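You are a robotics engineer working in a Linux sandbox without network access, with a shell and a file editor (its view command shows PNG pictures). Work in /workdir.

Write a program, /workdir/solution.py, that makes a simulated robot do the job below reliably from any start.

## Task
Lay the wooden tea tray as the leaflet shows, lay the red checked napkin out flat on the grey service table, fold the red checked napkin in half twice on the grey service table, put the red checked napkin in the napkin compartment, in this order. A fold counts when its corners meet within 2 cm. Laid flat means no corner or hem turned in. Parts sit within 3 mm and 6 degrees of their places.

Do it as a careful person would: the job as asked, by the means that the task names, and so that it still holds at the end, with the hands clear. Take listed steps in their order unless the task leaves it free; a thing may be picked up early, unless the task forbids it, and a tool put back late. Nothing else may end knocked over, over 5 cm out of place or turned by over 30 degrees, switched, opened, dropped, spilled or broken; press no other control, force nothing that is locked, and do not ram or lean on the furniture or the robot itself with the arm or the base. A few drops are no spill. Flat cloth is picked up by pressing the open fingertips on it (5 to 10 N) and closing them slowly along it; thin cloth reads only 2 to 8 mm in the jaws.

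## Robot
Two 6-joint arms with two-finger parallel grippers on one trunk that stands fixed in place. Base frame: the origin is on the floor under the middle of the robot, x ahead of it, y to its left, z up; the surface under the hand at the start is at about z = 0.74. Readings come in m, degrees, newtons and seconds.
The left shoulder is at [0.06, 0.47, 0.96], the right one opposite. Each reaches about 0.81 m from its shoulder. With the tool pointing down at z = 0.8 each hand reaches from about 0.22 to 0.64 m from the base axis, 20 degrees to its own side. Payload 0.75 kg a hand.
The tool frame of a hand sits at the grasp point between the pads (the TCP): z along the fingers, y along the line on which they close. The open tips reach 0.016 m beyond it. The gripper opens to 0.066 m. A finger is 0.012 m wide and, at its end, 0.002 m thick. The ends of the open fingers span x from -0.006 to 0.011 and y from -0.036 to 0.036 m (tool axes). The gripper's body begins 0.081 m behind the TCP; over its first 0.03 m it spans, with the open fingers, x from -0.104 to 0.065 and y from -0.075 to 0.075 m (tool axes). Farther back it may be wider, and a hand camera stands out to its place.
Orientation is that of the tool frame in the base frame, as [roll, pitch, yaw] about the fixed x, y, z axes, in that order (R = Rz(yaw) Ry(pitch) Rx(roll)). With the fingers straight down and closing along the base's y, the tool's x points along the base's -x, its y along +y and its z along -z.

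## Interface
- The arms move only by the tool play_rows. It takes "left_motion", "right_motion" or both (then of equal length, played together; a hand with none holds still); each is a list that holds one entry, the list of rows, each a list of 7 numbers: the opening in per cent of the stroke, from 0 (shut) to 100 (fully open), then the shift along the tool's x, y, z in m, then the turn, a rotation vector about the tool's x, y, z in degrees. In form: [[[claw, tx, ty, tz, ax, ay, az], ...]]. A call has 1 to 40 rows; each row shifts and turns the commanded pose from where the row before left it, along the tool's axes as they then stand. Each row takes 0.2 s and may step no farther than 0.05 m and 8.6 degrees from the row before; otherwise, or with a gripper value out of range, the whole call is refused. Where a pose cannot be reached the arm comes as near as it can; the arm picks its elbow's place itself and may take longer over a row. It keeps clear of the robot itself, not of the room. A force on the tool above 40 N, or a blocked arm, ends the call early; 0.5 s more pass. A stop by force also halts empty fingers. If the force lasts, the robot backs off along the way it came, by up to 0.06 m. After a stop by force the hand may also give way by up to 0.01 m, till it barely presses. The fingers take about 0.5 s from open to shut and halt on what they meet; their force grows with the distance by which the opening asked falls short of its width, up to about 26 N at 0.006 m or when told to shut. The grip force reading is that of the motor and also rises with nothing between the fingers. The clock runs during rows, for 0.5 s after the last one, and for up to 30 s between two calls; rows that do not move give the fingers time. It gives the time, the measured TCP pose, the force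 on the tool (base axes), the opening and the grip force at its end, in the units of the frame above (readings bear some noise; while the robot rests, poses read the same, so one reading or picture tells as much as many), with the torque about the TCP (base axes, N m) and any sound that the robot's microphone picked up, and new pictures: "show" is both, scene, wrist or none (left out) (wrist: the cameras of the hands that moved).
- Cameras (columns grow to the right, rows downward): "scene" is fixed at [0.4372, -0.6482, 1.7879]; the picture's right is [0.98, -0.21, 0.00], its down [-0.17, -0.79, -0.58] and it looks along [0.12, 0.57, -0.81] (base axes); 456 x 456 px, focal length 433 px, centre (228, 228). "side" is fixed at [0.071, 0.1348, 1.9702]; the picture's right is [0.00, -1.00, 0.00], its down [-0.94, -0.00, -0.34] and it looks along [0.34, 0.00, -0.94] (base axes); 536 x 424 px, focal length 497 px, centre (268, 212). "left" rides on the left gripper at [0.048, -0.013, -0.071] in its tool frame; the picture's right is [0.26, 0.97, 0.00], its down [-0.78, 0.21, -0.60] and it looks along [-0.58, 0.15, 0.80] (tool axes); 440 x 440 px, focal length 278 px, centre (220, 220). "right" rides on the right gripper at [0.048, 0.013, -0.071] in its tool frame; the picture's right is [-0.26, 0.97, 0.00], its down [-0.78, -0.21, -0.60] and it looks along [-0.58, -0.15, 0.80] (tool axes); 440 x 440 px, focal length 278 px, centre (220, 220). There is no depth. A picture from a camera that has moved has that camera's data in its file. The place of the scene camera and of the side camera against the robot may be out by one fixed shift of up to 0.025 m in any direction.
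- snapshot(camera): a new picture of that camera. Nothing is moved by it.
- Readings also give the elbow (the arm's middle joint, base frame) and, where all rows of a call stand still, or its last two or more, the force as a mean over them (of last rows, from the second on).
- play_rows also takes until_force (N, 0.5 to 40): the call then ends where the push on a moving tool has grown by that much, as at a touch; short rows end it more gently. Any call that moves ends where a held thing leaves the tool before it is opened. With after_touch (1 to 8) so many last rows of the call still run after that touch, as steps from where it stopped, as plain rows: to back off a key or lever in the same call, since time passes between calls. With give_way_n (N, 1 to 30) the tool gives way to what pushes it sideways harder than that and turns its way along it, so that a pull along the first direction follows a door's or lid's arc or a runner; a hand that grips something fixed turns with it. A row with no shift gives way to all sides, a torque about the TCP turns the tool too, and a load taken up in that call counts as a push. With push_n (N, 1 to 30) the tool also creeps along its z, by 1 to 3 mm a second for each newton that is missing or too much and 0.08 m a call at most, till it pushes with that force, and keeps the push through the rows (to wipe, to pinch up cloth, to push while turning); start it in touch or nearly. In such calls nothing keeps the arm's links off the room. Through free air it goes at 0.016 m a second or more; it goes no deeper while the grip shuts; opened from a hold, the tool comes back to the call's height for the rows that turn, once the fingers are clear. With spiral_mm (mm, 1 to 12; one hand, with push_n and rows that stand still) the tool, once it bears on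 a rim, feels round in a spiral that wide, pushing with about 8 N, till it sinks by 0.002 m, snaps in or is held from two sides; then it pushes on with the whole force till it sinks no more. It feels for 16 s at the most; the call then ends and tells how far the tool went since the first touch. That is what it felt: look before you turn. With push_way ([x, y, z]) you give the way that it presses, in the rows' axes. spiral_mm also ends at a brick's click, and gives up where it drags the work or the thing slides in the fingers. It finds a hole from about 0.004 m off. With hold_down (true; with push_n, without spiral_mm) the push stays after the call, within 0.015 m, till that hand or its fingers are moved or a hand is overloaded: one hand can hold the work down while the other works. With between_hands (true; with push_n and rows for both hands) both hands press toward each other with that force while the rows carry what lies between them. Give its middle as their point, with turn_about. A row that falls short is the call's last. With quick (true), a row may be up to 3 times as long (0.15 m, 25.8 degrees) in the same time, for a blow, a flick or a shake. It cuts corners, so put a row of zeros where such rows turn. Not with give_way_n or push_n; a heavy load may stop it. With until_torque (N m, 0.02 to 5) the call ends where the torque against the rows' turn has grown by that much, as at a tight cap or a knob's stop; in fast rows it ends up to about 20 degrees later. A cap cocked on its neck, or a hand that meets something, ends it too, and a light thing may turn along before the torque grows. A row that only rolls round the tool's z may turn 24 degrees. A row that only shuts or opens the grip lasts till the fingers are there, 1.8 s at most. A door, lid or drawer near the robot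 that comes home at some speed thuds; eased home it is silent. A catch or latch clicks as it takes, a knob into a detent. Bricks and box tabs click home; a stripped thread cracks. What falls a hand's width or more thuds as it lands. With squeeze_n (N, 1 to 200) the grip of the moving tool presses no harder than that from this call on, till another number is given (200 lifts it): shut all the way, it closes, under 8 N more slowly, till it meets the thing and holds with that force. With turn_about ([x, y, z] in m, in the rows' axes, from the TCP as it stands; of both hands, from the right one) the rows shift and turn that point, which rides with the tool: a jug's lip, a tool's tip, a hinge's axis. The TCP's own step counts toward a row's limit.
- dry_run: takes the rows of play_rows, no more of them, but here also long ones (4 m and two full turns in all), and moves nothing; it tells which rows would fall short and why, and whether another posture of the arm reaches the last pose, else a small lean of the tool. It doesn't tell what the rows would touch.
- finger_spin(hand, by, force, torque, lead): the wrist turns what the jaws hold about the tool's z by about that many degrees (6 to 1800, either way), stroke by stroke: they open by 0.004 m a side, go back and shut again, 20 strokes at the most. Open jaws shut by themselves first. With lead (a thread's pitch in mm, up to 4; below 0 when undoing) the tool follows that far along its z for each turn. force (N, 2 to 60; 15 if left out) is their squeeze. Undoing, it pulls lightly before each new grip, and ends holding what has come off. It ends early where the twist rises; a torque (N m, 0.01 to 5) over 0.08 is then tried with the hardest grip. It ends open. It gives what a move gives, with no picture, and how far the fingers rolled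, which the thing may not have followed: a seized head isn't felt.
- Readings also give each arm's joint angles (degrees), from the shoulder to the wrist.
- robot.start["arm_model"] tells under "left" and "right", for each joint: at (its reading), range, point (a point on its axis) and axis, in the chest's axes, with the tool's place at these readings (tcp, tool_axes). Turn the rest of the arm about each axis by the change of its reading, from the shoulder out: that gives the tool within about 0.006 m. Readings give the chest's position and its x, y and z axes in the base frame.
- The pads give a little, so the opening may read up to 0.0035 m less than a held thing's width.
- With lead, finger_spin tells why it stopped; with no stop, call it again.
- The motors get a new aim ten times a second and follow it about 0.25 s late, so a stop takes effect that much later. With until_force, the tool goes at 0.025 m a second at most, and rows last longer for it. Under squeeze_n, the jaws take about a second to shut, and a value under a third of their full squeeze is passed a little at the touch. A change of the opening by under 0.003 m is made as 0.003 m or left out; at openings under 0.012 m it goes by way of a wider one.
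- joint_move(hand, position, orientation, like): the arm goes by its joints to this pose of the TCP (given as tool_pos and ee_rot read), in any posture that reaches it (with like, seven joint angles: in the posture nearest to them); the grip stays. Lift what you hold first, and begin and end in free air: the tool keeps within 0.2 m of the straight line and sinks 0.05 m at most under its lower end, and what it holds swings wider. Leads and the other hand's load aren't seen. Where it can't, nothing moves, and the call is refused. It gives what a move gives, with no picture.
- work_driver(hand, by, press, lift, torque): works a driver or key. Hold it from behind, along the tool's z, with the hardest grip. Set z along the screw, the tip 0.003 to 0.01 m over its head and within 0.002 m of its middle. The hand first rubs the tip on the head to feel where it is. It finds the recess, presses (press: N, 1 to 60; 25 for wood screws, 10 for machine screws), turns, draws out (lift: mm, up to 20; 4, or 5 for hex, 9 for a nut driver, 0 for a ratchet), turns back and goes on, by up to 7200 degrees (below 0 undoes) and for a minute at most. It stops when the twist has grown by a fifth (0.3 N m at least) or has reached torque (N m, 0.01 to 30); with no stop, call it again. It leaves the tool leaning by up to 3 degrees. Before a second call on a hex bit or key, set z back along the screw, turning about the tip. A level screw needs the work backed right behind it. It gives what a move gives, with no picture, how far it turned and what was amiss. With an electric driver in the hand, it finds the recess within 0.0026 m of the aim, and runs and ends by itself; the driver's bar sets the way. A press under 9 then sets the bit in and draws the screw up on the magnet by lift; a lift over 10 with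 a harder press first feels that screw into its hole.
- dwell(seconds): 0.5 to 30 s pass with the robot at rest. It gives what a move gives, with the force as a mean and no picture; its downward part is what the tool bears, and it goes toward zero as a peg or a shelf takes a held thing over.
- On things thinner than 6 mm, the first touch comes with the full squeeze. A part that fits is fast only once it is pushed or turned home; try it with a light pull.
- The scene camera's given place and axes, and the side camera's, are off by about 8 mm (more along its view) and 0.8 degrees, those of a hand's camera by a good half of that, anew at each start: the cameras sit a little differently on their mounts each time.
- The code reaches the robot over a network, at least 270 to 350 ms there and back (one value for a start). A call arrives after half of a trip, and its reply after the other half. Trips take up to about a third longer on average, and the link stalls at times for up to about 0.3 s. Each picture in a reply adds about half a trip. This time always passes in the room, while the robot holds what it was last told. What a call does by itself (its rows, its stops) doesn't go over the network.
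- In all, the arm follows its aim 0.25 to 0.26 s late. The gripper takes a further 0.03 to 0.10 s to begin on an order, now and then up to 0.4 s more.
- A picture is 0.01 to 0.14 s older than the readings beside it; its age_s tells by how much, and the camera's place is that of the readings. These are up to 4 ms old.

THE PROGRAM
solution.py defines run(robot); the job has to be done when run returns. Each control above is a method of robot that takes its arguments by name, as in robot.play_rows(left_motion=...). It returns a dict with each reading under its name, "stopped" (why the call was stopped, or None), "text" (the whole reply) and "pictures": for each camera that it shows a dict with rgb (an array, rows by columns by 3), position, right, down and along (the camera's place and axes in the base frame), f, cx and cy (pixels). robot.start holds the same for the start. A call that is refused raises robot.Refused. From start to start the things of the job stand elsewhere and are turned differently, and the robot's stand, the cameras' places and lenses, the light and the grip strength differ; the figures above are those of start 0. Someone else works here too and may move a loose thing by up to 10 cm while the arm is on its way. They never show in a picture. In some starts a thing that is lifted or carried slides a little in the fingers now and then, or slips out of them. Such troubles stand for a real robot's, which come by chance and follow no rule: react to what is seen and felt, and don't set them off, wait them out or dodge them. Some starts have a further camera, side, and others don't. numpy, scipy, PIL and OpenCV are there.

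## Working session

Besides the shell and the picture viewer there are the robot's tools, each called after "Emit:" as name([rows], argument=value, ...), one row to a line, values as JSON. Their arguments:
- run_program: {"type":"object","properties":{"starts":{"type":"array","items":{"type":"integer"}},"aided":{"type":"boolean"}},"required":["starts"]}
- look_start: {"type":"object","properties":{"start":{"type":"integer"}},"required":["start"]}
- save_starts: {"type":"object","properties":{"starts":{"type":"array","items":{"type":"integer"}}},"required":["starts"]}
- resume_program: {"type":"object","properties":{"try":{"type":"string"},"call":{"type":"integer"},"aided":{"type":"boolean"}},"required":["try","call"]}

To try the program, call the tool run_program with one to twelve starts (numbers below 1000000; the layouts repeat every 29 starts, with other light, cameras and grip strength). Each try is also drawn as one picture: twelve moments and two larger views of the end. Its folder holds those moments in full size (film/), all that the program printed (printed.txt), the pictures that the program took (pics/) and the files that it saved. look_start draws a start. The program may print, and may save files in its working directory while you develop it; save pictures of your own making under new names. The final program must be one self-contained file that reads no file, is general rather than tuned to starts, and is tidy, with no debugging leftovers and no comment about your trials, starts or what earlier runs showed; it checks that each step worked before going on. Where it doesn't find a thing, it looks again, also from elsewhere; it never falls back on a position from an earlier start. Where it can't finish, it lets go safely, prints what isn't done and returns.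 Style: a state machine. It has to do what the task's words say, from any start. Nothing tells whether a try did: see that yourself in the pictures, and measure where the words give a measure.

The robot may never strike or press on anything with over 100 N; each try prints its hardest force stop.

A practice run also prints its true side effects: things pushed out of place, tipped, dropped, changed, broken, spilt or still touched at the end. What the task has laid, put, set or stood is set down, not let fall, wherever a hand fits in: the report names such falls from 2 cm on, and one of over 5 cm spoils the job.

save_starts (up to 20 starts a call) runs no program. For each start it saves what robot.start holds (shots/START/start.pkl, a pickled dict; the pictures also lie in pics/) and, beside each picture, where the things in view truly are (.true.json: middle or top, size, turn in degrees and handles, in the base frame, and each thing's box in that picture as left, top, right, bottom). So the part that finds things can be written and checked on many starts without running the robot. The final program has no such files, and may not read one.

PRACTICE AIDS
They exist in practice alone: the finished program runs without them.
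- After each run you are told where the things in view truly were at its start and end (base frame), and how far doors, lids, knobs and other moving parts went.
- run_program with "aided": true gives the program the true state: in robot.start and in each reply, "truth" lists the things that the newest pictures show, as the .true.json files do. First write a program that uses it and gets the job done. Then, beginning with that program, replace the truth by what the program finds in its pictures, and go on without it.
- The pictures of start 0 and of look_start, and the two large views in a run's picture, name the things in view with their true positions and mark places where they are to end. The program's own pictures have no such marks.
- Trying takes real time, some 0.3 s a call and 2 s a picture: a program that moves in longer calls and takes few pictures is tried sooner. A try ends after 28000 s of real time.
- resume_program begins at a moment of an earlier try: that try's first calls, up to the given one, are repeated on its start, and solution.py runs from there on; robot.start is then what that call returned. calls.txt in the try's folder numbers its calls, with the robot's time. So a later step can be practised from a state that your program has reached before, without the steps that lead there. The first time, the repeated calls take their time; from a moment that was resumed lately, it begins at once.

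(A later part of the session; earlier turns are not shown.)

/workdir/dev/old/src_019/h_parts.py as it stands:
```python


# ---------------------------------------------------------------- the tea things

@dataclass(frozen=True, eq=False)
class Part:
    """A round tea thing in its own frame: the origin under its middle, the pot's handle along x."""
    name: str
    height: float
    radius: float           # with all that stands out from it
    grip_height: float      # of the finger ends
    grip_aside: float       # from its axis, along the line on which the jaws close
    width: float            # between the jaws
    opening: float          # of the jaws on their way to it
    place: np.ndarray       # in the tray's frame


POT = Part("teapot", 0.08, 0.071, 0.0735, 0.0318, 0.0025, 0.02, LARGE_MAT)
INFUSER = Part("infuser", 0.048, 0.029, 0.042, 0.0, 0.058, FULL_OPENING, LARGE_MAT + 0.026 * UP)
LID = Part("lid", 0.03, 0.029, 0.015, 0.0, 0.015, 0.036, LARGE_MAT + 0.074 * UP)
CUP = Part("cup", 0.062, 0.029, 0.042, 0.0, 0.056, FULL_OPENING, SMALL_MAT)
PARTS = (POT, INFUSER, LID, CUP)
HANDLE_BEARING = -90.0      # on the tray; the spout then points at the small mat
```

```bash
cd /workdir; ls; ls dev dev/src; wc -l dev/src/*.py; ls runs | tail -5; cat dev/build.py
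```

```text
dev
pics
runs
shots
solution.py
start0
view
dev:
__pycache__
build.py
calls.py
common.py
err2.py
err_model.py
f2search.py
fingers_ba.py
fric.py
g.npy
harness.py
kin0.py
lib.py
mock.py
mock2.py
old
partdata.py
phases.py
probe_base.py
resid.py
show.py
shw.py
slack.py
src
t_cloth.py
t_held.py
t_part2.py
t_spot.py
t_yaw.py
tray_ba.py
xf.py
xg.py
xp.py
xq.py
xt.py
zoom.py

dev/src:
a_base.py
b_edges.py
c_fingers.py
d_arms.py
e_tray.py
f_napkin.py
g_folding.py
h_parts.py
i_handling.py
j_tea.py
y_job.py
   94 dev/src/a_base.py
  145 dev/src/b_edges.py
   46 dev/src/c_fingers.py
  186 dev/src/d_arms.py
   99 dev/src/e_tray.py
   92 dev/src/f_napkin.py
  126 dev/src/g_folding.py
  120 dev/src/h_parts.py
  132 dev/src/i_handling.py
  196 dev/src/j_tea.py
  136 dev/src/y_job.py
 1372 total
019_start50
019_start54
019_start69
019_start70
019_start9
"""build.py [dev [extra.py]] : joins src/*.py into ../solution.py"""
import glob,sys,re
s=''.join(open(f).read() for f in sorted(glob.glob('/workdir/dev/src/*.py')))
if len(sys.argv)>1:
    if len(sys.argv)>2: s+='\n\n'+open(sys.argv[2]).read()
    s+="\n\nimport sys; sys.path.insert(0,'/workdir/dev')\nfrom harness import wrap as hwrap\nnp.set_printoptions(precision=3,suppress=True,linewidth=200)\nrun=hwrap(run)\n"
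else: s=''.join(l for l in s.splitlines(True) if '# DEV' not in l)
open('/workdir/solution.py','w').write(s); print(len(s.splitlines()),'lines')
```

```bash
cd /workdir/dev/src; cat a_base.py b_edges.py c_fingers.py
```

```text
"""Lays the tea tray, folds the napkin twice and puts it in its compartment.

Lengths are in metres and angles in degrees, in the robot's base frame unless said otherwise.
"""
from collections import Counter
from dataclasses import dataclass, field, replace
from itertools import product

import cv2
import numpy as np
from scipy import ndimage
from scipy.optimize import least_squares
from scipy.spatial.transform import Rotation

HANDS = ("left", "right")
UP = np.array([0.0, 0.0, 1.0])
TABLE_Z = 0.74


class Trouble(Exception):
    """A step did not work out; the state machine decides what follows."""


# ---------------------------------------------------------------- geometry

def turn(vector):
    return Rotation.from_rotvec(vector, degrees=True).as_matrix()


def turn_vector(matrix):
    return Rotation.from_matrix(matrix).as_rotvec(degrees=True)


def spin(angle):
    return turn(angle * UP)


def norm(vector):
    return float(np.linalg.norm(vector))


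def unit(vector):
    return vector / np.maximum(np.linalg.norm(vector, axis=-1, keepdims=True), 1e-12)


def wrap(angle, period=360.0):
    return (angle + period / 2) % period - period / 2


def bearing(vector):
    return float(np.degrees(np.arctan2(vector[1], vector[0])))


def heading(angle):
    a = np.radians(angle)
    return np.stack([np.cos(a), np.sin(a), 0 * a], -1)


def at_height(point, z):
    return np.array([point[0], point[1], z])


def level(vector):
    return at_height(vector, 0.0)


def tilt_between(a, b):
    """The shortest turn that takes direction a to direction b, as a rotation vector."""
    axis = np.cross(a, b)
    return unit(axis) * np.degrees(np.arctan2(norm(axis), a @ b))


@dataclass
class Pose:
    p: np.ndarray
    R: np.ndarray = field(default_factory=lambda: np.eye(3))

    def __matmul__(self, other):
        return Pose(self.p + self.R @ other.p, self.R @ other.R)

    def __call__(self, points):
        return self.p + np.asarray(points) @ self.R.T

    def inverse(self):
        return Pose(-self.R.T @ self.p, self.R.T)

    def shifted(self, by):
        return Pose(self.p + by, self.R)

    def raised(self, by):
        return self.shifted(by * UP)

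    def turned(self, R, about):
        return Pose(about + R @ (self.p - about), R @ self.R)


# ---------------------------------------------------------------- pictures and edge models

LIGHT, GREEN, WARM = 0, 1, 2


class View:
    """A picture with the pose of its camera (x right, y down, z along the view)."""

    def __init__(self, picture, camera=None):
        axes = np.stack([picture[k] for k in ("right", "down", "along")], 1)
        self.camera = camera or Pose(np.array(picture["position"], float), axes)
        self.picture, self.rgb = picture, picture["rgb"]
        self.f = picture["f"]
        self.centre = np.array([picture["cx"], picture["cy"]]) - 0.5
        self.clear = np.ones(self.rgb.shape[:2], np.float32)
        r, g, b = np.moveaxis(cv2.GaussianBlur(self.rgb.astype(np.float32), (0, 0), 0.7), 2, 0)
        total = r + g + b
        scale = max(float(np.percentile(total, 70)), 60.0)
        self.channels = [total / scale, 3 * (g - r) / scale, 3 * (r - b) / scale]

    def project(self, points):
        local = (np.asarray(points) - self.camera.p) @ self.camera.R
        return self.centre + self.f * local[..., :2] / np.maximum(local[..., 2:], 1e-3)

    def on_plane(self, pixels, z):
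        flat = (np.asarray(pixels, float) - self.centre) / self.f
        rays = np.concatenate([flat, np.ones_like(flat[..., :1])], -1) @ self.camera.R.T
        return self.camera.p + rays * (z - self.camera.p[2]) / np.minimum(rays[..., 2:], -1e-3)

    def sees(self, points):
        return sample(self.clear, self.project(points)) > 0.99


def sample(image, pixels, outside=0.0):
    """Bilinear values of an image at an array of pixel positions."""
    where = [pixels[..., 1], pixels[..., 0]]
    return ndimage.map_coordinates(image, where, order=1, cval=outside)


@dataclass
class Outline:
    """Points on a thing's edges; a channel rises (sign 1), falls (-1) or does either (0) along `across`."""
    points: np.ndarray
    along: np.ndarray
    across: np.ndarray
    sign: np.ndarray
    channel: np.ndarray

    def __add__(self, other):
        return Outline(*(np.concatenate(pair) for pair in zip(vars(self).values(), vars(other).values())))

    def __getitem__(self, chosen):
        return Outline(*(values[chosen] for values in vars(self).values()))


def ring(radius, z, sign, channel=LIGHT, centre=(0.0, 0.0), count=60):
    angles = np.arange(count) * 360.0 / count
    return Outline(at_height(centre, z) + radius * heading(angles), heading(angles + 90), heading(angles),
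                   np.full(count, sign), np.full(count, channel))


def segment(start, end, across, sign, channel=LIGHT, count=20):
    start, end = np.array(start, float), np.array(end, float)
    points = start + (np.arange(count)[:, None] + 0.5) / count * (end - start)
    return Outline(points, np.tile(unit(end - start), (count, 1)), np.tile(np.array(across, float), (count, 1)),
                   np.full(count, sign), np.full(count, channel))


def edge_profiles(view, outline, pose, reach):
    """How strongly the picture changes at half-pixel steps across each projected outline point."""
    pixels = view.project(pose(outline.points))
    tangent = unit(view.project(pose(outline.points + 1e-4 * outline.along)) - pixels)
    normal = tangent[:, ::-1] * [1, -1]
    outward = view.project(pose(outline.points + 1e-4 * outline.across)) - pixels
    normal *= np.where(np.sum(normal * outward, 1) < 0, -1, 1)[:, None]
    steps = np.arange(-reach - 1.5, reach + 1.51, 0.5)
    grid = pixels[:, None] + steps[:, None] * normal[:, None]
    values = np.zeros(grid.shape[:2])
    for channel in np.unique(outline.channel):
        rows = outline.channel == channel
        for side in (-1, 0, 1):
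            values[rows] += sample(view.channels[channel], grid[rows] + side * tangent[rows, None]) / 3
    slope = values[:, 4:] - values[:, :-4]
    slope = np.where(outline.sign[:, None] == 0, np.abs(slope), slope * outline.sign[:, None])
    clear = ndimage.minimum_filter1d(sample(view.clear, grid), 7, axis=1)[:, 2:-2] > 0.99
    return pixels, normal, steps[2:-2], slope * clear, clear[:, clear.shape[1] // 2]


def nearest_edges(view, outline, pose, reach):
    """For each outline point: the edge found near it, its normal, its strength, and whether it is in view."""
    pixels, normal, steps, slope, visible = edge_profiles(view, outline, pose, reach)
    inner = slope[:, 1:-1]
    peaks = (inner >= slope[:, :-2]) & (inner > slope[:, 2:])
    appeal = peaks * np.sqrt(np.maximum(inner, 0)) * np.exp(-0.5 * (steps[1:-1] / (0.7 * reach)) ** 2)
    rows, best = np.arange(len(pixels)), np.argmax(appeal, 1) + 1
    before, peak, after = (slope[rows, best + k] for k in (-1, 0, 1))
    offset = steps[best] + 0.25 * np.clip((before - after) / np.minimum(before - 2 * peak + after, -1e-9), -1, 1)
    strength = np.where(appeal.max(1) > 0, peak, 0.0)
    return pixels + offset[:, None] * normal, normal, strength, visible


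@dataclass
class Fit:
    """A fitted pose, the shares of the outline that were confirmed and in view, and the confirming edges."""
    pose: Pose
    support: float
    seen: float
    points: np.ndarray
    edges: np.ndarray
    normal: np.ndarray


def fit_outline(view, shape, start, spread, reaches, prior=None):
    """Moves and turns a model until its outline lies on the picture's edges.

    shape(pose) gives the outline; spread holds the prior's widths (three shifts, three turns).
    """
    prior, pose = prior or start, start
    spread = np.maximum(np.array(spread, float), 1e-7)
    probe = np.array([1e-4] * 3 + [0.05] * 3)

    def varied(base, change):
        return Pose(base.p + change[:3], turn(change[3:]) @ base.R)

    for reach in reaches:
        outline = shape(pose)
        edges, normal, strength, visible = nearest_edges(view, outline, pose, reach)
        trust = np.clip(strength / 0.08, 0, 1) ** 2

        def misses(candidate):
            return np.sum((view.project(candidate(outline.points)) - edges) * normal, 1)

        now = misses(pose)
        slopes = np.stack([(misses(varied(pose, d)) - now) / d.sum() for d in np.diag(probe)], 1) * spread
        drift = np.r_[pose.p - prior.p, turn_vector(pose.R @ prior.R.T)] / spread
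        change = np.zeros(6)
        for width in np.geomspace(reach, max(0.15 * reach, 0.45), 5):
            weight = trust / (1 + ((now + slopes @ change) / width) ** 2) ** 2
            normal_matrix = (slopes.T * weight) @ slopes + np.eye(6)
            change = -np.linalg.solve(normal_matrix, (slopes.T * weight) @ now + drift)
        pose = varied(pose, change * spread)
    hits = (np.abs(misses(pose)) < 0.9) & (strength > 0.035) & visible
    return Fit(pose, hits.sum() / max(visible.sum(), 1), visible.mean(), outline.points[hits], edges[hits], normal[hits])


# ---------------------------------------------------------------- the hand as its camera sees it

FULL_OPENING = 0.066
TIP = np.array([0.003, 0.0, 0.015])     # middle between the finger ends, in the tool frame


def finger_outline(opening):
    """The straight silhouette edges near both finger ends, in the tool frame."""
    parts = []
    for side in (1, -1):
        def at(x, y, z):
            return x, side * (opening / 2 + y), z
        parts += [segment(at(0.0085, 0.0025, 0.014), at(0.0146, 0.0155, -0.016), (1, 0, 0), 1, count=20),
                  segment(at(-0.00185, 0.0001, 0.014), at(-0.01615, 0.004, -0.026), (0, -side, 0), 1, count=24),
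                  segment(at(0.007, 0.0, 0.0151), at(-0.001, 0.0, 0.01495), (0, -side, 0), 1, count=8)]
    return sum(parts[1:], parts[0])


def hide_fingers(view, tool, opening):
    """Marks the parts of a hand camera's picture that the fingers cover."""
    mask = np.zeros(view.clear.shape, np.uint8)
    tip = [(0.0083, 0.0, 0.015), (0.0083, 0.0022, 0.015), (-0.0016, 0.0, 0.015), (-0.0016, 0.0022, 0.015)]
    shank = [(0.0185, 0.024, -0.035), (0.0185, 0.0, -0.035), (-0.025, 0.0065, -0.051), (-0.025, 0.03, -0.051)]
    root = [(0.0185, 0.0, -0.029), (0.0185, 0.06, -0.029), (0.02, 0.0, -0.06), (-0.03, 0.008, -0.075),
            (-0.03, 0.06, -0.075), (0.02, 0.06, -0.06)]
    for side in (1, -1):
        for corners in (tip + shank, root):
            points = (np.array(corners) + [0, opening / 2, 0]) * [1, side, 1]
            hull = cv2.convexHull(np.round(view.project(tool(points))).astype(np.int32))
            cv2.fillConvexPoly(mask, hull, 1)
    view.clear = 1 - cv2.dilate(mask, np.ones((5, 5), np.uint8)).astype(np.float32)


def locate_camera(picture, given_mount, opening):
    """The true place of a hand camera in the tool frame, from where it sees the fingers."""
    view, outline, still = View(picture, given_mount), finger_outline(opening), Pose(np.zeros(3))
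    smooth = cv2.GaussianBlur(view.channels[LIGHT], (0, 0), 1.5)
    normal = edge_profiles(view, outline, still, 1)[1]
    shifts = np.stack(np.meshgrid(*[np.arange(-0.012, 0.0121, 0.001)] * 3), -1).reshape(-1, 1, 3)
    pixels = view.project(outline.points + shifts)
    rise = np.clip(sample(smooth, pixels + normal) - sample(smooth, pixels - normal), -0.1, 0.1).sum(1)
    fit = fit_outline(view, lambda _: outline, Pose(shifts[np.argmax(rise), 0]),
                      [0.004] * 3 + [0.4] * 3, (6, 4, 2, 2), still)
    return fit.pose.inverse() @ given_mount, fit.support
```

```bash
cd /workdir/dev/src; cat d_arms.py e_tray.py
```

```text
# ---------------------------------------------------------------- the arms

UPPER_ARM, FOREARM, HAND_LENGTH = 0.3059, 0.3, 0.2
SHOULDERS = {"left": np.array([0.06, 0.47, 0.96]), "right": np.array([0.06, -0.47, 0.96])}
DOWN = np.diag([-1.0, 1.0, -1.0])
TRAVEL_HEIGHT = TABLE_Z + 0.135
TOOL_IN_WRIST = np.array([[0.0, 0.0, 1.0], [0.0, 1.0, 0.0], [-1.0, 0.0, 0.0]])


def joints_of(hand, pose):
    """Waist, upper arm elevation, elbow bend, forearm roll, wrist pitch and wrist roll for a tool pose."""
    wrist = pose.p - HAND_LENGTH * pose.R[:, 2] - SHOULDERS[hand]
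    span = min(norm(wrist), UPPER_ARM + FOREARM - 1e-4)
    elevation = np.degrees(np.arcsin(unit(wrist)[2])
                           + np.arccos((UPPER_ARM ** 2 + span ** 2 - FOREARM ** 2) / (2 * UPPER_ARM * span)))
    bend = np.degrees(np.arccos((span ** 2 - UPPER_ARM ** 2 - FOREARM ** 2) / (2 * UPPER_ARM * FOREARM)))
    forearm = spin(bearing(wrist)) @ turn([0, bend - elevation, 0])
    wrist_angles = Rotation.from_matrix(forearm.T @ pose.R @ TOOL_IN_WRIST.T).as_euler("XYX", degrees=True)
    return np.r_[bearing(wrist), elevation, bend, wrist_angles]


def pose_of(hand, joints):
    waist, elevation, bend = joints[:3]
    upper = spin(waist) @ turn([0, -elevation, 0])
    forearm = upper @ turn([0, bend, 0])
    R = forearm @ Rotation.from_euler("XYX", joints[3:], degrees=True).as_matrix() @ TOOL_IN_WRIST
    return Pose(SHOULDERS[hand] + UPPER_ARM * upper[:, 0] + FOREARM * forearm[:, 0] + HAND_LENGTH * R[:, 2], R)


def within_reach(hand, pose):
    """Whether the arm takes this pose with some room left in every joint."""
    waist, elevation, bend, roll, pitch, wrist_roll = joints_of(hand, pose)
    return (abs(waist) < 110 and 12 < elevation < 125 and 27 < bend < 150
            and abs(roll) < 100 and 18 < pitch < 119 and abs(wrist_roll) < 165)


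def joint_lag(joints, direction):
    """How far the command has to lead the joints against sag and friction, by the way each last moved."""
    lever = np.cos(np.radians(joints[1]))
    friction = np.array([0.1, 0.39 + 0.55 * lever, 0.34, 0.15, 0.17, 0.1])
    return np.array([0, lever, 0, 0, 0, 0]) + friction * direction


def hand_axes(hand, point, lean=0.0, roll=0.0):
    """Fingers down, leaning away from the shoulder towards a point, rolled about their own axis."""
    return spin(bearing(point - SHOULDERS[hand])) @ turn([0, -lean, 0]) @ spin(roll) @ DOWN


def between(hand, start, end, share):
    """A pose on the straight way between two; wide turns go the way round that the wrist allows."""
    point, change = start.p + share * (end.p - start.p), turn_vector(end.R @ start.R.T)
    first, last = joints_of(hand, start), joints_of(hand, end)
    if norm(change) > 60 or abs(last[5] - first[5]) > 120:
        return Pose(point, pose_of(hand, first + share * (last - first)).R)
    return Pose(point, turn(share * change) @ start.R)


def fine_enough(poses, step):
    return all(norm(b.p - a.p) <= step and norm(turn_vector(b.R @ a.R.T)) <= 7 for a, b in zip(poses, poses[1:]))


class Arm:
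    """One arm: its latest readings, its calibration and the state of its joints' friction."""

    def __init__(self, hand, start):
        self.hand = hand
        self.offsets, self.shift = np.zeros(6), np.zeros(3)
        self.direction = np.zeros(6)
        self.claw = FULL_OPENING
        self.read(start)
        given = self.reading.inverse() @ View(start["pictures"][hand]).camera
        self.given_mount = self.mount = Pose(given.p, turn(turn_vector(given.R)))

    def read(self, reply):
        angles = Rotation.from_euler("xyz", reply[self.hand + "_ee_rot"], degrees=True)
        self.reading = Pose(np.array(reply[self.hand + "_tool_pos"], float), angles.as_matrix())
        self.opening = reply[self.hand + "_grip_width"]
        self.squeeze = reply[self.hand + "_finger_force"]
        self.force = np.array(reply[self.hand + "_wrist_force"], float)

    def corrected(self, reading):
        return pose_of(self.hand, joints_of(self.hand, reading) + self.offsets).shifted(self.shift)

    @property
    def pose(self):
        return self.corrected(self.reading)

    def view(self, picture):
        view = View(picture, self.pose @ self.mount)
        hide_fingers(view, self.pose, self.opening)
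        return view

    def rows(self, poses, openings):
        """The rows that take the tool through these true poses, and the joints' direction after each."""
        joints, direction = joints_of(self.hand, self.reading), self.direction
        command = pose_of(self.hand, joints + joint_lag(joints, direction))
        rows, directions = [], []
        for pose, opening in zip(poses, openings):
            wanted = joints_of(self.hand, pose.shifted(-self.shift)) - self.offsets
            direction, joints = np.clip(direction + (wanted - joints) / 0.06, -1, 1), wanted
            following = pose_of(self.hand, joints + joint_lag(joints, direction))
            step, command = command.inverse() @ following, following
            rows.append([100 * opening / FULL_OPENING, *step.p, *turn_vector(step.R)])
            directions.append(direction)
        return np.round(rows, 6), directions


class Rig:
    """The two arms and the calls that move them. Poses are true poses of the tool, by hand."""

    def __init__(self, robot):
        self.robot = robot
        self.arms = {hand: Arm(hand, robot.start) for hand in HANDS}
        self.views = {}

    def __getitem__(self, hand):
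        return self.arms[hand]

    def play(self, rows, show=False, **options):
        """Plays rows by hand; gives the reason if the call was stopped."""
        motions = {hand + "_motion": [np.asarray(rows[hand], float).tolist()] for hand in rows}
        reply = self.robot.play_rows(**motions, show="wrist" if show else "none", **options)
        for arm in self.arms.values():
            arm.read(reply)
        for hand in rows:
            self[hand].claw = rows[hand][-1][0] / 100 * FULL_OPENING
        self.views = {hand: self[hand].view(picture) for hand, picture in reply["pictures"].items()}
        return reply["stopped"]

    def follow(self, paths, opening=None, step=0.03, rest=0, show=False, **options):
        """Takes the hands through their lists of poses in step with each other."""
        poses = {hand: [self[hand].pose] for hand in paths}
        for leg in zip(*paths.values()):
            count = 1
            while True:
                legs = {hand: [between(hand, poses[hand][-1], end, share) for share in np.linspace(0, 1, count + 1)]
                        for hand, end in zip(paths, leg)}
                if count > 120 or all(fine_enough(part, step) for part in legs.values()):
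                    break
                count += 1 + count // 4
            for hand in paths:
                poses[hand] += legs[hand][1:]
        rows, directions = {}, {}
        for hand in paths:
            arm, route = self[hand], poses[hand][1:] + rest * poses[hand][-1:]
            rows[hand], directions[hand] = arm.rows(route, [arm.claw if opening is None else opening] * len(route))
        total = len(route)
        for part in np.array_split(np.arange(total), -(-total // 40)):
            stopped = self.play({hand: rows[hand][part] for hand in paths}, show and part[-1] == total - 1, **options)
            for hand in paths:
                self[hand].direction = directions[hand][part[-1]]
            if stopped:
                return stopped
        return None

    def go(self, hand, *poses, **options):
        return self.follow({hand: poses}, **options)

    def travel(self, hand, pose, **options):
        """Goes to a pose by a way that is high enough to pass over all that stands on the table."""
        ends = (self[hand].pose, pose)
        if norm(level(pose.p - ends[0].p)) > 0.02 or norm(turn_vector(pose.R @ ends[0].R.T)) > 10:
            ends = [end.raised(max(TRAVEL_HEIGHT - end.p[2], 0.0)) for end in ends]
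        stops = [stop for stop, same in zip(ends, (self[hand].pose, pose)) if stop.p[2] > same.p[2] + 0.002]
        stopped = self.go(hand, *stops, pose, step=0.04, **options)
        if stopped:
            raise Trouble(f"the {hand} hand was stopped on its way: {stopped}")

    def settle(self, goals, within=0.001, tries=5, **options):
        """Repeats a move until the readings agree with the goals."""
        for _ in range(tries):
            away = {hand: [goal] for hand, goal in goals.items() if norm(self[hand].pose.p - goal.p) > within
                    or norm(turn_vector(self[hand].pose.R @ goal.R.T)) > 500 * within}
            if not away or self.follow(away, rest=1, **options):
                return

    def grip(self, hands, opening, rows=3, **options):
        """Opens or shuts the fingers evenly over so many rows, with the hands at rest."""
        ramps = {hand: np.linspace(self[hand].claw, opening, rows + 1)[1:] for hand in hands}
        return self.play({hand: [[100 * width / FULL_OPENING] + 6 * [0] for width in ramp]
                          for hand, ramp in ramps.items()}, **options)

    def look(self, hand):
        return self[hand].view(self.robot.snapshot(camera=hand)["pictures"][hand])


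# ---------------------------------------------------------------- the tray, and calibration on it

TRAY_HALF, TRAY_HEIGHT, TRAY_FLOOR, MAT_TOP = (0.176, 0.123), 0.026, 0.006, 0.008
LARGE_MAT, SMALL_MAT = np.array([0.103, -0.036, MAT_TOP]), np.array([0.103, 0.074, MAT_TOP])
MAT_RADII = (0.046, 0.031)
COMPARTMENT, COMPARTMENT_HALF = np.array([-0.069, 0.0, TRAY_FLOOR]), (0.1, 0.116)


class Plan:
    """A grid on a level plane onto which pictures are laid flat; rows run along x, columns along y."""

    def __init__(self, low, high, cell, z=TABLE_Z):
        self.low, self.cell = at_height(low, z), cell
        counts = np.round((np.array(high[:2]) - low[:2]) / cell).astype(int)
        self.points = self.at(np.moveaxis(np.indices(counts), 0, -1))

    def at(self, cells):
        cells = np.asarray(cells, float)
        return self.low + self.cell * np.concatenate([cells, 0 * cells[..., :1]], -1)

    def cells(self, points):
        return (np.asarray(points) - self.low)[..., :2] / self.cell

    def laid(self, view, image):
        return sample(image, view.project(self.points)).astype(np.float32)


def tray_outline(pose, view):
    eye = pose.inverse()(view.camera.p)
    outline = (ring(MAT_RADII[0], MAT_TOP, -1, GREEN, LARGE_MAT) + ring(MAT_RADII[1], MAT_TOP, -1, GREEN, SMALL_MAT, 40))
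    for axis in (0, 1):
        for side in (1, -1):
            out, half_side = side * np.eye(3)[axis], TRAY_HALF[1 - axis] * np.eye(3)[1 - axis]
            middle = out * TRAY_HALF[axis] + UP * (0.0 if eye @ out > TRAY_HALF[axis] else TRAY_HEIGHT)
            outline += segment(middle - half_side, middle + half_side, out, -1, WARM, 30)
    return outline


def spot_tray(view, near, span):
    """The tray's rough pose in one picture: two green discs on a wooden oblong."""
    plan = Plan(near[:2] - span - 0.22, near[:2] + span + 0.22, 0.005, TABLE_Z + MAT_TOP)
    green = plan.laid(view, np.clip(view.channels[GREEN] / 0.3, -1, 1) * view.clear)
    local = Plan(np.array([-0.22, -0.22]), np.array([0.225, 0.225]), plan.cell).points * [1, 1, 0]
    best = (-np.inf, None)
    for yaw in range(-180, 180, 5):
        points = local @ spin(yaw)
        on_mat = sum(np.linalg.norm((points - mat)[..., :2], axis=-1) < radius
                     for mat, radius in zip((LARGE_MAT, SMALL_MAT), MAT_RADII))
        beyond = np.max(np.abs(points[..., :2]) - TRAY_HALF, -1)
        pattern = 5.0 * on_mat - 1.0 * (beyond < 0) + 1.0 * (np.abs(beyond - 0.0125) < 0.0125)
        match = cv2.matchTemplate(green, pattern.astype(np.float32), cv2.TM_CCORR)
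        cell = np.unravel_index(np.argmax(match), match.shape)
        if match[cell] > best[0]:
            best = match[cell], Pose(at_height(plan.at(cell) + 0.22, TABLE_Z), spin(yaw))
    return best[1]


def fit_tray(view, start, reaches=(16, 12, 8, 6, 4, 3, 2)):
    return fit_outline(view, lambda pose: tray_outline(pose, view), start, [0.015] * 3 + [4] * 3, reaches)


def calibrate(rig, sightings, tray):
    """Finds the joint offsets of the arms, and the tray's pose, that explain all sightings of the tray."""
    usual = [[0.3, 0.1, 0.8], [0.5, 0.15, 0.8], [0.3, 0.45, 0.8], [0.5, 0.4, 0.8]]
    spread = np.array([1.0, 1.0, 1.0, 3.0, 2.0, 2.0, 0.006, 0.006, 0.006])

    def applied(x):
        for hand, values in zip(HANDS, x[3:].reshape(2, 9) * spread):
            rig[hand].offsets, rig[hand].shift = values[:6], values[6:]
        return Pose(tray.p + [0.01 * x[0], 0.01 * x[1], 0], spin(x[2]) @ tray.R)

    def misses(x):
        pose, found = applied(x), [0.1 * x[:3], x[3:]]
        for hand, reading, view, fit in sightings:
            view.camera = rig[hand].corrected(reading) @ rig[hand].mount
            miss = np.sum((view.project(pose(fit.points)) - fit.edges) * fit.normal, 1)
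            found.append(miss * 10 / np.sqrt(len(miss)))
        for hand, side in zip(HANDS, (1, -1)):
            for point in np.array(usual) * [1, side, 1]:
                found.append((rig[hand].corrected(Pose(point, DOWN)).p - point) / 0.006)
        return np.concatenate(found)

    start = np.concatenate([np.zeros(3)] + [np.r_[rig[hand].offsets, rig[hand].shift] / spread for hand in HANDS])
    return applied(least_squares(misses, start, max_nfev=8).x)


def aimed_at(arm, target, distance, lean, roll):
    """The tool pose that shows a point above the fingers in the hand's picture."""
    axes = hand_axes(arm.hand, target, lean, roll)
    pose = Pose(target - axes @ arm.mount(distance * unit(np.array([0.0, -0.27, 1.0]))), axes)
    return pose.raised(max(TABLE_Z + 0.135 - pose.p[2], 0.0))


def viewpoint(arm, target, distance, lean=0, roll=0):
    """The same, leaning as much more as the arm's reach demands; None if that doesn't help."""
    poses = (aimed_at(arm, target, distance, tried, roll) for tried in range(lean, 70, 3))
    return next((pose for pose in poses if within_reach(arm.hand, pose)), None)
```

```bash
cd /workdir/dev/src; cat h_parts.py i_handling.py
```

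```text
# ---------------------------------------------------------------- the tea things and how they look

@dataclass(frozen=True, eq=False)
class Part:
    """A round tea thing in its own frame: the origin under its middle, the pot's handle along x."""
    name: str
    height: float
    rings: tuple            # its sharp circles, the two plainest first: radius, height, sign and channel
    grip_height: float      # of the finger ends
    width: float            # between the jaws
    opening: float          # of the jaws on their way to it
    place: np.ndarray       # in the tray's frame
    entry: float = 0.003    # how high over its place it has to be in line
    release: float = -0.002     # how high over its place the hand aims before it opens
    grip_aside: float = 0.0     # from its axis, along the line on which the jaws close
    bulk: tuple = ((0.0, 0.03),)    # upright cylinders that cover it: place along x, and radius


POT = Part("teapot", 0.08, ((0.0235, 0.0705, 1, LIGHT), (0.0305, 0.08, 1, LIGHT), (0.0332, 0.08, -1, LIGHT)),
           0.05, 0.019, 0.036, LARGE_MAT, grip_aside=0.03, bulk=((0.0, 0.041), (0.056, 0.015), (-0.053, 0.012)))
INFUSER = Part("infuser", 0.048, ((0.0191, 0.048, 1, LIGHT), (0.029, 0.048, -1, LIGHT)),
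               0.042, 0.057, FULL_OPENING, LARGE_MAT + 0.025 * UP, entry=0.05, release=0.013)
LID = Part("lid", 0.03, ((0.008, 0.028, 1, LIGHT), (0.029, 0.01, -1, LIGHT)),
           0.016, 0.015, 0.036, LARGE_MAT + 0.066 * UP, entry=0.01, release=0.0005)
CUP = Part("cup", 0.062, ((0.0245, 0.062, 1, LIGHT), (0.0245, 0.062, 1, WARM)),
           0.042, 0.056, FULL_OPENING, SMALL_MAT)
PARTS = (POT, INFUSER, LID, CUP)
HANDLE_BEARING = -90.0      # on the tray; the spout then points at the small mat
HANDLE = np.array([[0.043, 0, 0.06], [0.058, 0, 0.06], [0.065, 0, 0.048], [0.064, 0, 0.028], [0.058, 0, 0.017]])
SPOUT_TIP = np.array([-0.0605, 0.0, 0.07])


def circles(part):
    outlines = [ring(*circle) for circle in part.rings]
    return sum(outlines[1:], outlines[0])


def clear_of_body(points, eye):
    """Which points of the pot its body doesn't hide from an eye, both in the pot's frame."""
    rays = points + np.linspace(0, 0.1, 21)[:, None, None] * unit(eye - points)
    return ~np.any((np.linalg.norm(rays[..., :2], axis=-1) < 0.042) & (rays[..., 2] < 0.076), 0)


def handle_outline(pose, view):
    """The silhouette of the pot's handle."""
    eye, sides = pose.inverse()(view.camera.p), []
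    for start, end in zip(HANDLE, HANDLE[1:]):
        aside = unit(np.cross(end - start, eye - start))
        sides += [segment(start + 0.005 * side, end + 0.005 * side, side, 1, count=6) for side in (aside, -aside)]
    outline = sum(sides[1:], sides[0])
    sights = unit(outline.points + 0.002 * outline.across - eye)
    middles = outline.points - 0.005 * outline.across - eye
    on_itself = np.linalg.norm(np.cross(sights[:, None], middles), axis=-1).min(1) < 0.0058
    return outline[~on_itself & clear_of_body(outline.points, eye)]


def handle_evidence(view, pose, angles):
    """For each turn of the pot: how well the picture shows a black handle, and a bright spout tip opposite."""
    smooth = np.log(cv2.GaussianBlur(view.rgb.astype(np.float32), (0, 0), 0.8) + 6)
    most, least, around = smooth.max(2), smooth.min(2), heading(np.arange(0.0, 360.0, 30.0))
    scores = []
    for angle in angles:
        tried = Pose(pose.p, pose.R @ spin(angle))
        outline = handle_outline(tried, view)
        outer, inner = (tried(outline.points + gap * outline.across) for gap in (0.0025, -0.002))
        darker = np.clip((sample(most, view.project(outer)) - sample(most, view.project(inner))) / 0.4, -0.5, 1)
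        darker *= view.sees(outer) & view.sees(inner)
        flanks = [darker[side * outline.across[:, 1] > 0].sum() for side in (1, -1)]
        middle, rim = (sample(least, view.project(tried(SPOUT_TIP + r * around))) for r in (0.002, 0.0062))
        shown = view.sees(tried(SPOUT_TIP[None])) & clear_of_body(SPOUT_TIP[None], tried.inverse()(view.camera.p))
        scores.append(min(flanks) + darker.sum() / 4 + 4 * shown[0] * np.clip(np.percentile(middle - rim, 20) / 0.25, 0, 1))
    return np.array(scores)


def turn_pot(sightings, span=180):
    """The pot's pose with its handle where the pictures show it, and how far that turn beats any other.

    Each sighting is a view and the pot's pose in it, all with the same first guess at the turn.
    """
    angles = np.arange(-span, span, 2.0)
    scores = sum(handle_evidence(view, pose, angles) for view, pose in sightings)
    best, pose = np.argmax(scores), sightings[-1][1]
    apart = wrap(angles - angles[best])
    weights = np.maximum(scores - 0.6 * scores[best], 0) * (np.abs(apart) < 9) + 1e-9 * (apart == 0)
    lead = scores[best] - np.max(scores[np.abs(apart) > 15], initial=0.0)
    return Pose(pose.p, pose.R @ spin(angles[best] + weights @ apart / weights.sum())), lead


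def circle_map(view, plan, radius, z, sign, channel):
    """For each foot position on a plan: how well the picture shows one circle there, and the share of it in view."""
    pixels = view.project(plan.points + z * UP)
    clear = cv2.erode((sample(view.clear, pixels) > 0.99).astype(np.float32), np.ones((3, 3), np.uint8))
    slope = np.stack(np.gradient(sample(view.channels[channel], pixels)), -1)
    slope *= (clear / np.sqrt(np.sum(slope ** 2, -1) + 0.03 ** 2))[..., None]
    half = int(radius / plan.cell) + 3
    offsets = np.moveaxis(np.mgrid[-half:half + 1, -half:half + 1], 0, -1).astype(float)
    band = np.exp(-0.5 * ((np.linalg.norm(offsets, axis=-1) - radius / plan.cell) / 0.6) ** 2)
    kernel = sign * unit(offsets) * (band / band.sum())[..., None]
    return (sum(cv2.filter2D(slope[..., k], -1, kernel[..., k], borderType=cv2.BORDER_CONSTANT) for k in (0, 1)),
            cv2.filter2D(clear, -1, band / band.sum(), borderType=cv2.BORDER_CONSTANT))


def fit_part(view, part, start, tilt=0.0):
    """Refines a part's pose in one picture."""
    reach = max(0.003 * view.f / norm(view.camera.p - start.p), 2.5)
    return fit_outline(view, lambda _: circles(part), start, [0.006, 0.006, 0.005, tilt, tilt, 0],
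                       (reach, 0.6 * reach, 2, 2))


def spot_part(view, part, near, span):
    """Seeks a part that stands upright round a point; gives how sure the find is (over 1: sure) and its pose."""
    plan = Plan(near[:2] - span - 0.045, near[:2] + span + 0.045, 0.0016, near[2])
    maps = [circle_map(view, plan, *circle) for circle in part.rings[:2]]
    shares = [found / np.maximum(seen, 0.6) for found, seen in maps]
    score = (np.mean(shares, 0) + np.min(shares, 0)) / 2
    cell = np.unravel_index(np.argmax(score), score.shape)
    fit = fit_part(view, part, Pose(plan.at(cell)))
    return (score[cell] + fit.support * min(fit.seen / 0.6, 1)) / 1.1, fit.pose


# ---------------------------------------------------------------- planning grips and ways

HAND_BALLS = np.array([[0, y, -0.095, 0.024] for y in (-0.052, -0.026, 0, 0.026, 0.052)]
                      + [[-0.045, 0, -0.105, 0.025], [-0.078, 0, -0.1, 0.03], [0.048, 0, -0.078, 0.022],
                         [0, 0, -0.135, 0.035], [0, 0, -0.17, 0.03], [0, 0, -0.2, 0.035]])
FINGER_BALLS = np.array([[0.003, 0.003, 0.008, 0.008], [0, 0.008, -0.012, 0.014], [-0.002, 0.013, -0.04, 0.022]])
PLATFORM_FRONT, PLATFORM_TOP = 0.178, 0.83


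def hand_balls(pose, opening):
    """Centres and radii of balls that cover a hand."""
    finger = FINGER_BALLS + [0, opening / 2, 0, 0]
    balls = np.concatenate([HAND_BALLS, finger, finger * [1, -1, 1, 1]])
    return pose(balls[:, :3]), balls[:, 3]


def part_balls(part, pose):
    """Centres and radii of balls that reach as low and as wide as a part."""
    along, radii = np.array(part.bulk).T
    return pose(np.stack([along, 0 * along, radii], 1)), radii


@dataclass
class Room:
    """What the hands have to keep clear of: the tray, and the parts that stand about."""
    tray: Pose
    parts: dict

    def without(self, *parts):
        return Room(self.tray, {part: pose for part, pose in self.parts.items() if part not in parts})

    def rise(self, centres, radii, margin=0.012):
        """How far balls have to be lifted to clear these, the robot's platform and the leaflet behind the tray."""
        local, reach = self.tray.inverse()(centres), radii + margin
        tops = [(centres[:, 0] - radii < PLATFORM_FRONT + margin / 2) * PLATFORM_TOP,
                (np.max(np.abs(local[:, :2]) - TRAY_HALF, 1) < reach) * (TABLE_Z + TRAY_HEIGHT),
                (centres[:, 1] < 0.12) * (TABLE_Z + 2.3 * (local[:, 0] + 0.65 * radii - TRAY_HALF[0] - 0.005))]
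        for part, pose in self.parts.items():
            for centre, radius in zip(*part_balls(part, pose)):
                tops.append((np.linalg.norm((centres - centre)[:, :2], axis=1) < reach + radius) * (pose.p[2] + part.height))
        tops = np.max(tops, 0)
        return float(np.max((tops + reach - centres[:, 2]) * (tops > TABLE_Z), initial=0.0))


def awkwardness(hand, pose, opening, room):
    """A cost for having the hand at a pose; infinite where it can't be there."""
    if not within_reach(hand, pose):
        return np.inf
    joints, (centres, radii) = joints_of(hand, pose), hand_balls(pose, opening)
    outward = np.max(np.abs(centres[:, 1]) + radii) - max(0.6, abs(pose.p[1]) + 0.03)
    return (abs(joints[5]) / 90 + abs(joints[3]) / 30 + max(45 - joints[2], 0) / 10 + 100 * max(outward, 0)
            + 400 * room.rise(centres, radii, 0.008))


def best_viewpoint(arm, room, target, distance, roll=0):
    """A tool pose, near the given roll, from which the hand's camera looks down steeply on a point."""
    def cost(option):
        pose = aimed_at(arm, target, distance, *option)
        slant = np.degrees(np.arccos(unit((pose @ arm.mount).p - target)[2]))
        return (max(slant - 24, 0) / 5 + abs(option[0]) / 50 + abs(option[1] - roll) / 40
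                + awkwardness(arm.hand, pose, FULL_OPENING, room))

    return aimed_at(arm, target, distance, *min(product(range(-20, 65, 5), range(-150, 151, 30)), key=cost))


def grip_pose(part, foot, forward, lean, side):
    """The tool's pose on a part. The pot is held by its wall, with one finger reaching down through its mouth."""
    axes = facing(forward, lean)
    if not part.grip_aside:
        return Pose(foot + part.grip_height * UP - axes @ TIP, axes)
    mouth = foot + part.rings[0][1] * UP + side * part.grip_aside * heading(forward + 90)
    return Pose(mouth - axes @ (TIP - [0.001, 0, part.rings[0][1] - part.grip_height]), axes)


def plan_grip(hand, part, source, goal, room, keep_turn):
    """The tool's poses for taking a part at one pose and setting it down, upright, at another."""
    def costs(foot, lean, side, forwards, lift):
        poses = [grip_pose(part, foot, forward, lean, side) for forward in forwards]
        return poses, np.array([awkwardness(hand, pose, part.opening, room) if within_reach(hand, pose.raised(lift))
                                else np.inf for pose in poses])

    best, forwards = (np.inf, None, None), np.arange(-180, 180, 10)
    handle = bearing(source.R[:, 0])
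    for lean, side in product(sorted(range(-20, 46, 5), key=abs), (1, -1) if part.grip_aside else (1,)):
        if abs(lean) / 6 > best[0]:
            break
        takes, taking = costs(source.p, lean, side, forwards, 0.055)
        puts, putting = costs(goal.p, lean, side, forwards + keep_turn * (bearing(goal.R[:, 0]) - handle), 0.06)
        if part.grip_aside:
            taking += np.maximum(np.abs(wrap(forwards - handle, 180)) - 48, 0)
        last = np.arange(len(forwards)) if keep_turn else np.full(len(forwards), np.argmin(putting))
        total = abs(lean) / 6 + taking + putting[last]
        first = np.argmin(total)
        if total[first] < best[0]:
            best = total[first], takes[first], puts[last[first]]
    return best


def low_route(hand, part, held, start, end, room):
    """Poses that carry a part upright from start to end, round the other things and no higher than need be."""
    turning = wrap(bearing(end.R[:, 1]) - bearing(start.R[:, 1]))
    natural = joints_of(hand, end)[[0, 5]] - joints_of(hand, start)[[0, 5]]
    turning += 360 * np.round((natural[0] - natural[1] - turning) / 360)
    first, last, shares = (start @ held).p, (end @ held).p, np.linspace(0, 1, 25)
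    across, best = unit(np.cross(UP, last - first)), (np.inf, None)
    for early, late in product((0, 0.06, -0.06, 0.12, -0.12, 0.2, -0.2), repeat=2):
        bow = 3 * shares * (1 - shares) * (early * (1 - shares) + late * shares)
        feet = at_height(first, TABLE_Z) + shares[:, None] * level(last - first) + bow[:, None] * across
        poses = [start.turned(spin(share * turning), first).shifted(foot - first) for share, foot in zip(shares, feet)]
        rises = [max(0.016, room.rise(*hand_balls(pose, part.width)), room.rise(*part_balls(part, pose @ held)))
                 for pose in poses]
        gaps = np.linalg.norm(feet[:, None] - feet, axis=-1)
        rises = np.max(ndimage.maximum_filter1d(rises, 3) - 1.5 * gaps, 1)
        route = [pose.raised(rise) for pose, rise in zip(poses, rises)]
        cost = np.trace(gaps, 1) + 8 * rises.max() + 4 * rises.mean()
        if cost < best[0]:
            cost += 0.2 * sum(not within_reach(hand, pose) for pose in route)
            cost += 10 * max(np.abs(feet[1:-1, 1]).max() - 0.55, 0)
            best = min(best, (cost, route), key=lambda option: option[0])
    return thinned(best[1])


def thinned(route):
    """Leaves out the poses of a route that lie on the straight way between their neighbours."""
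    kept = [route[0]]
    for pose, following in zip(route[1:], route[2:]):
        aside = norm(np.cross(pose.p - kept[-1].p, unit(following.p - kept[-1].p)))
        if aside > 0.0015 or norm(turn_vector(following.R @ kept[-1].R.T)) > 20:
            kept.append(pose)
    return kept + route[-1:]
```

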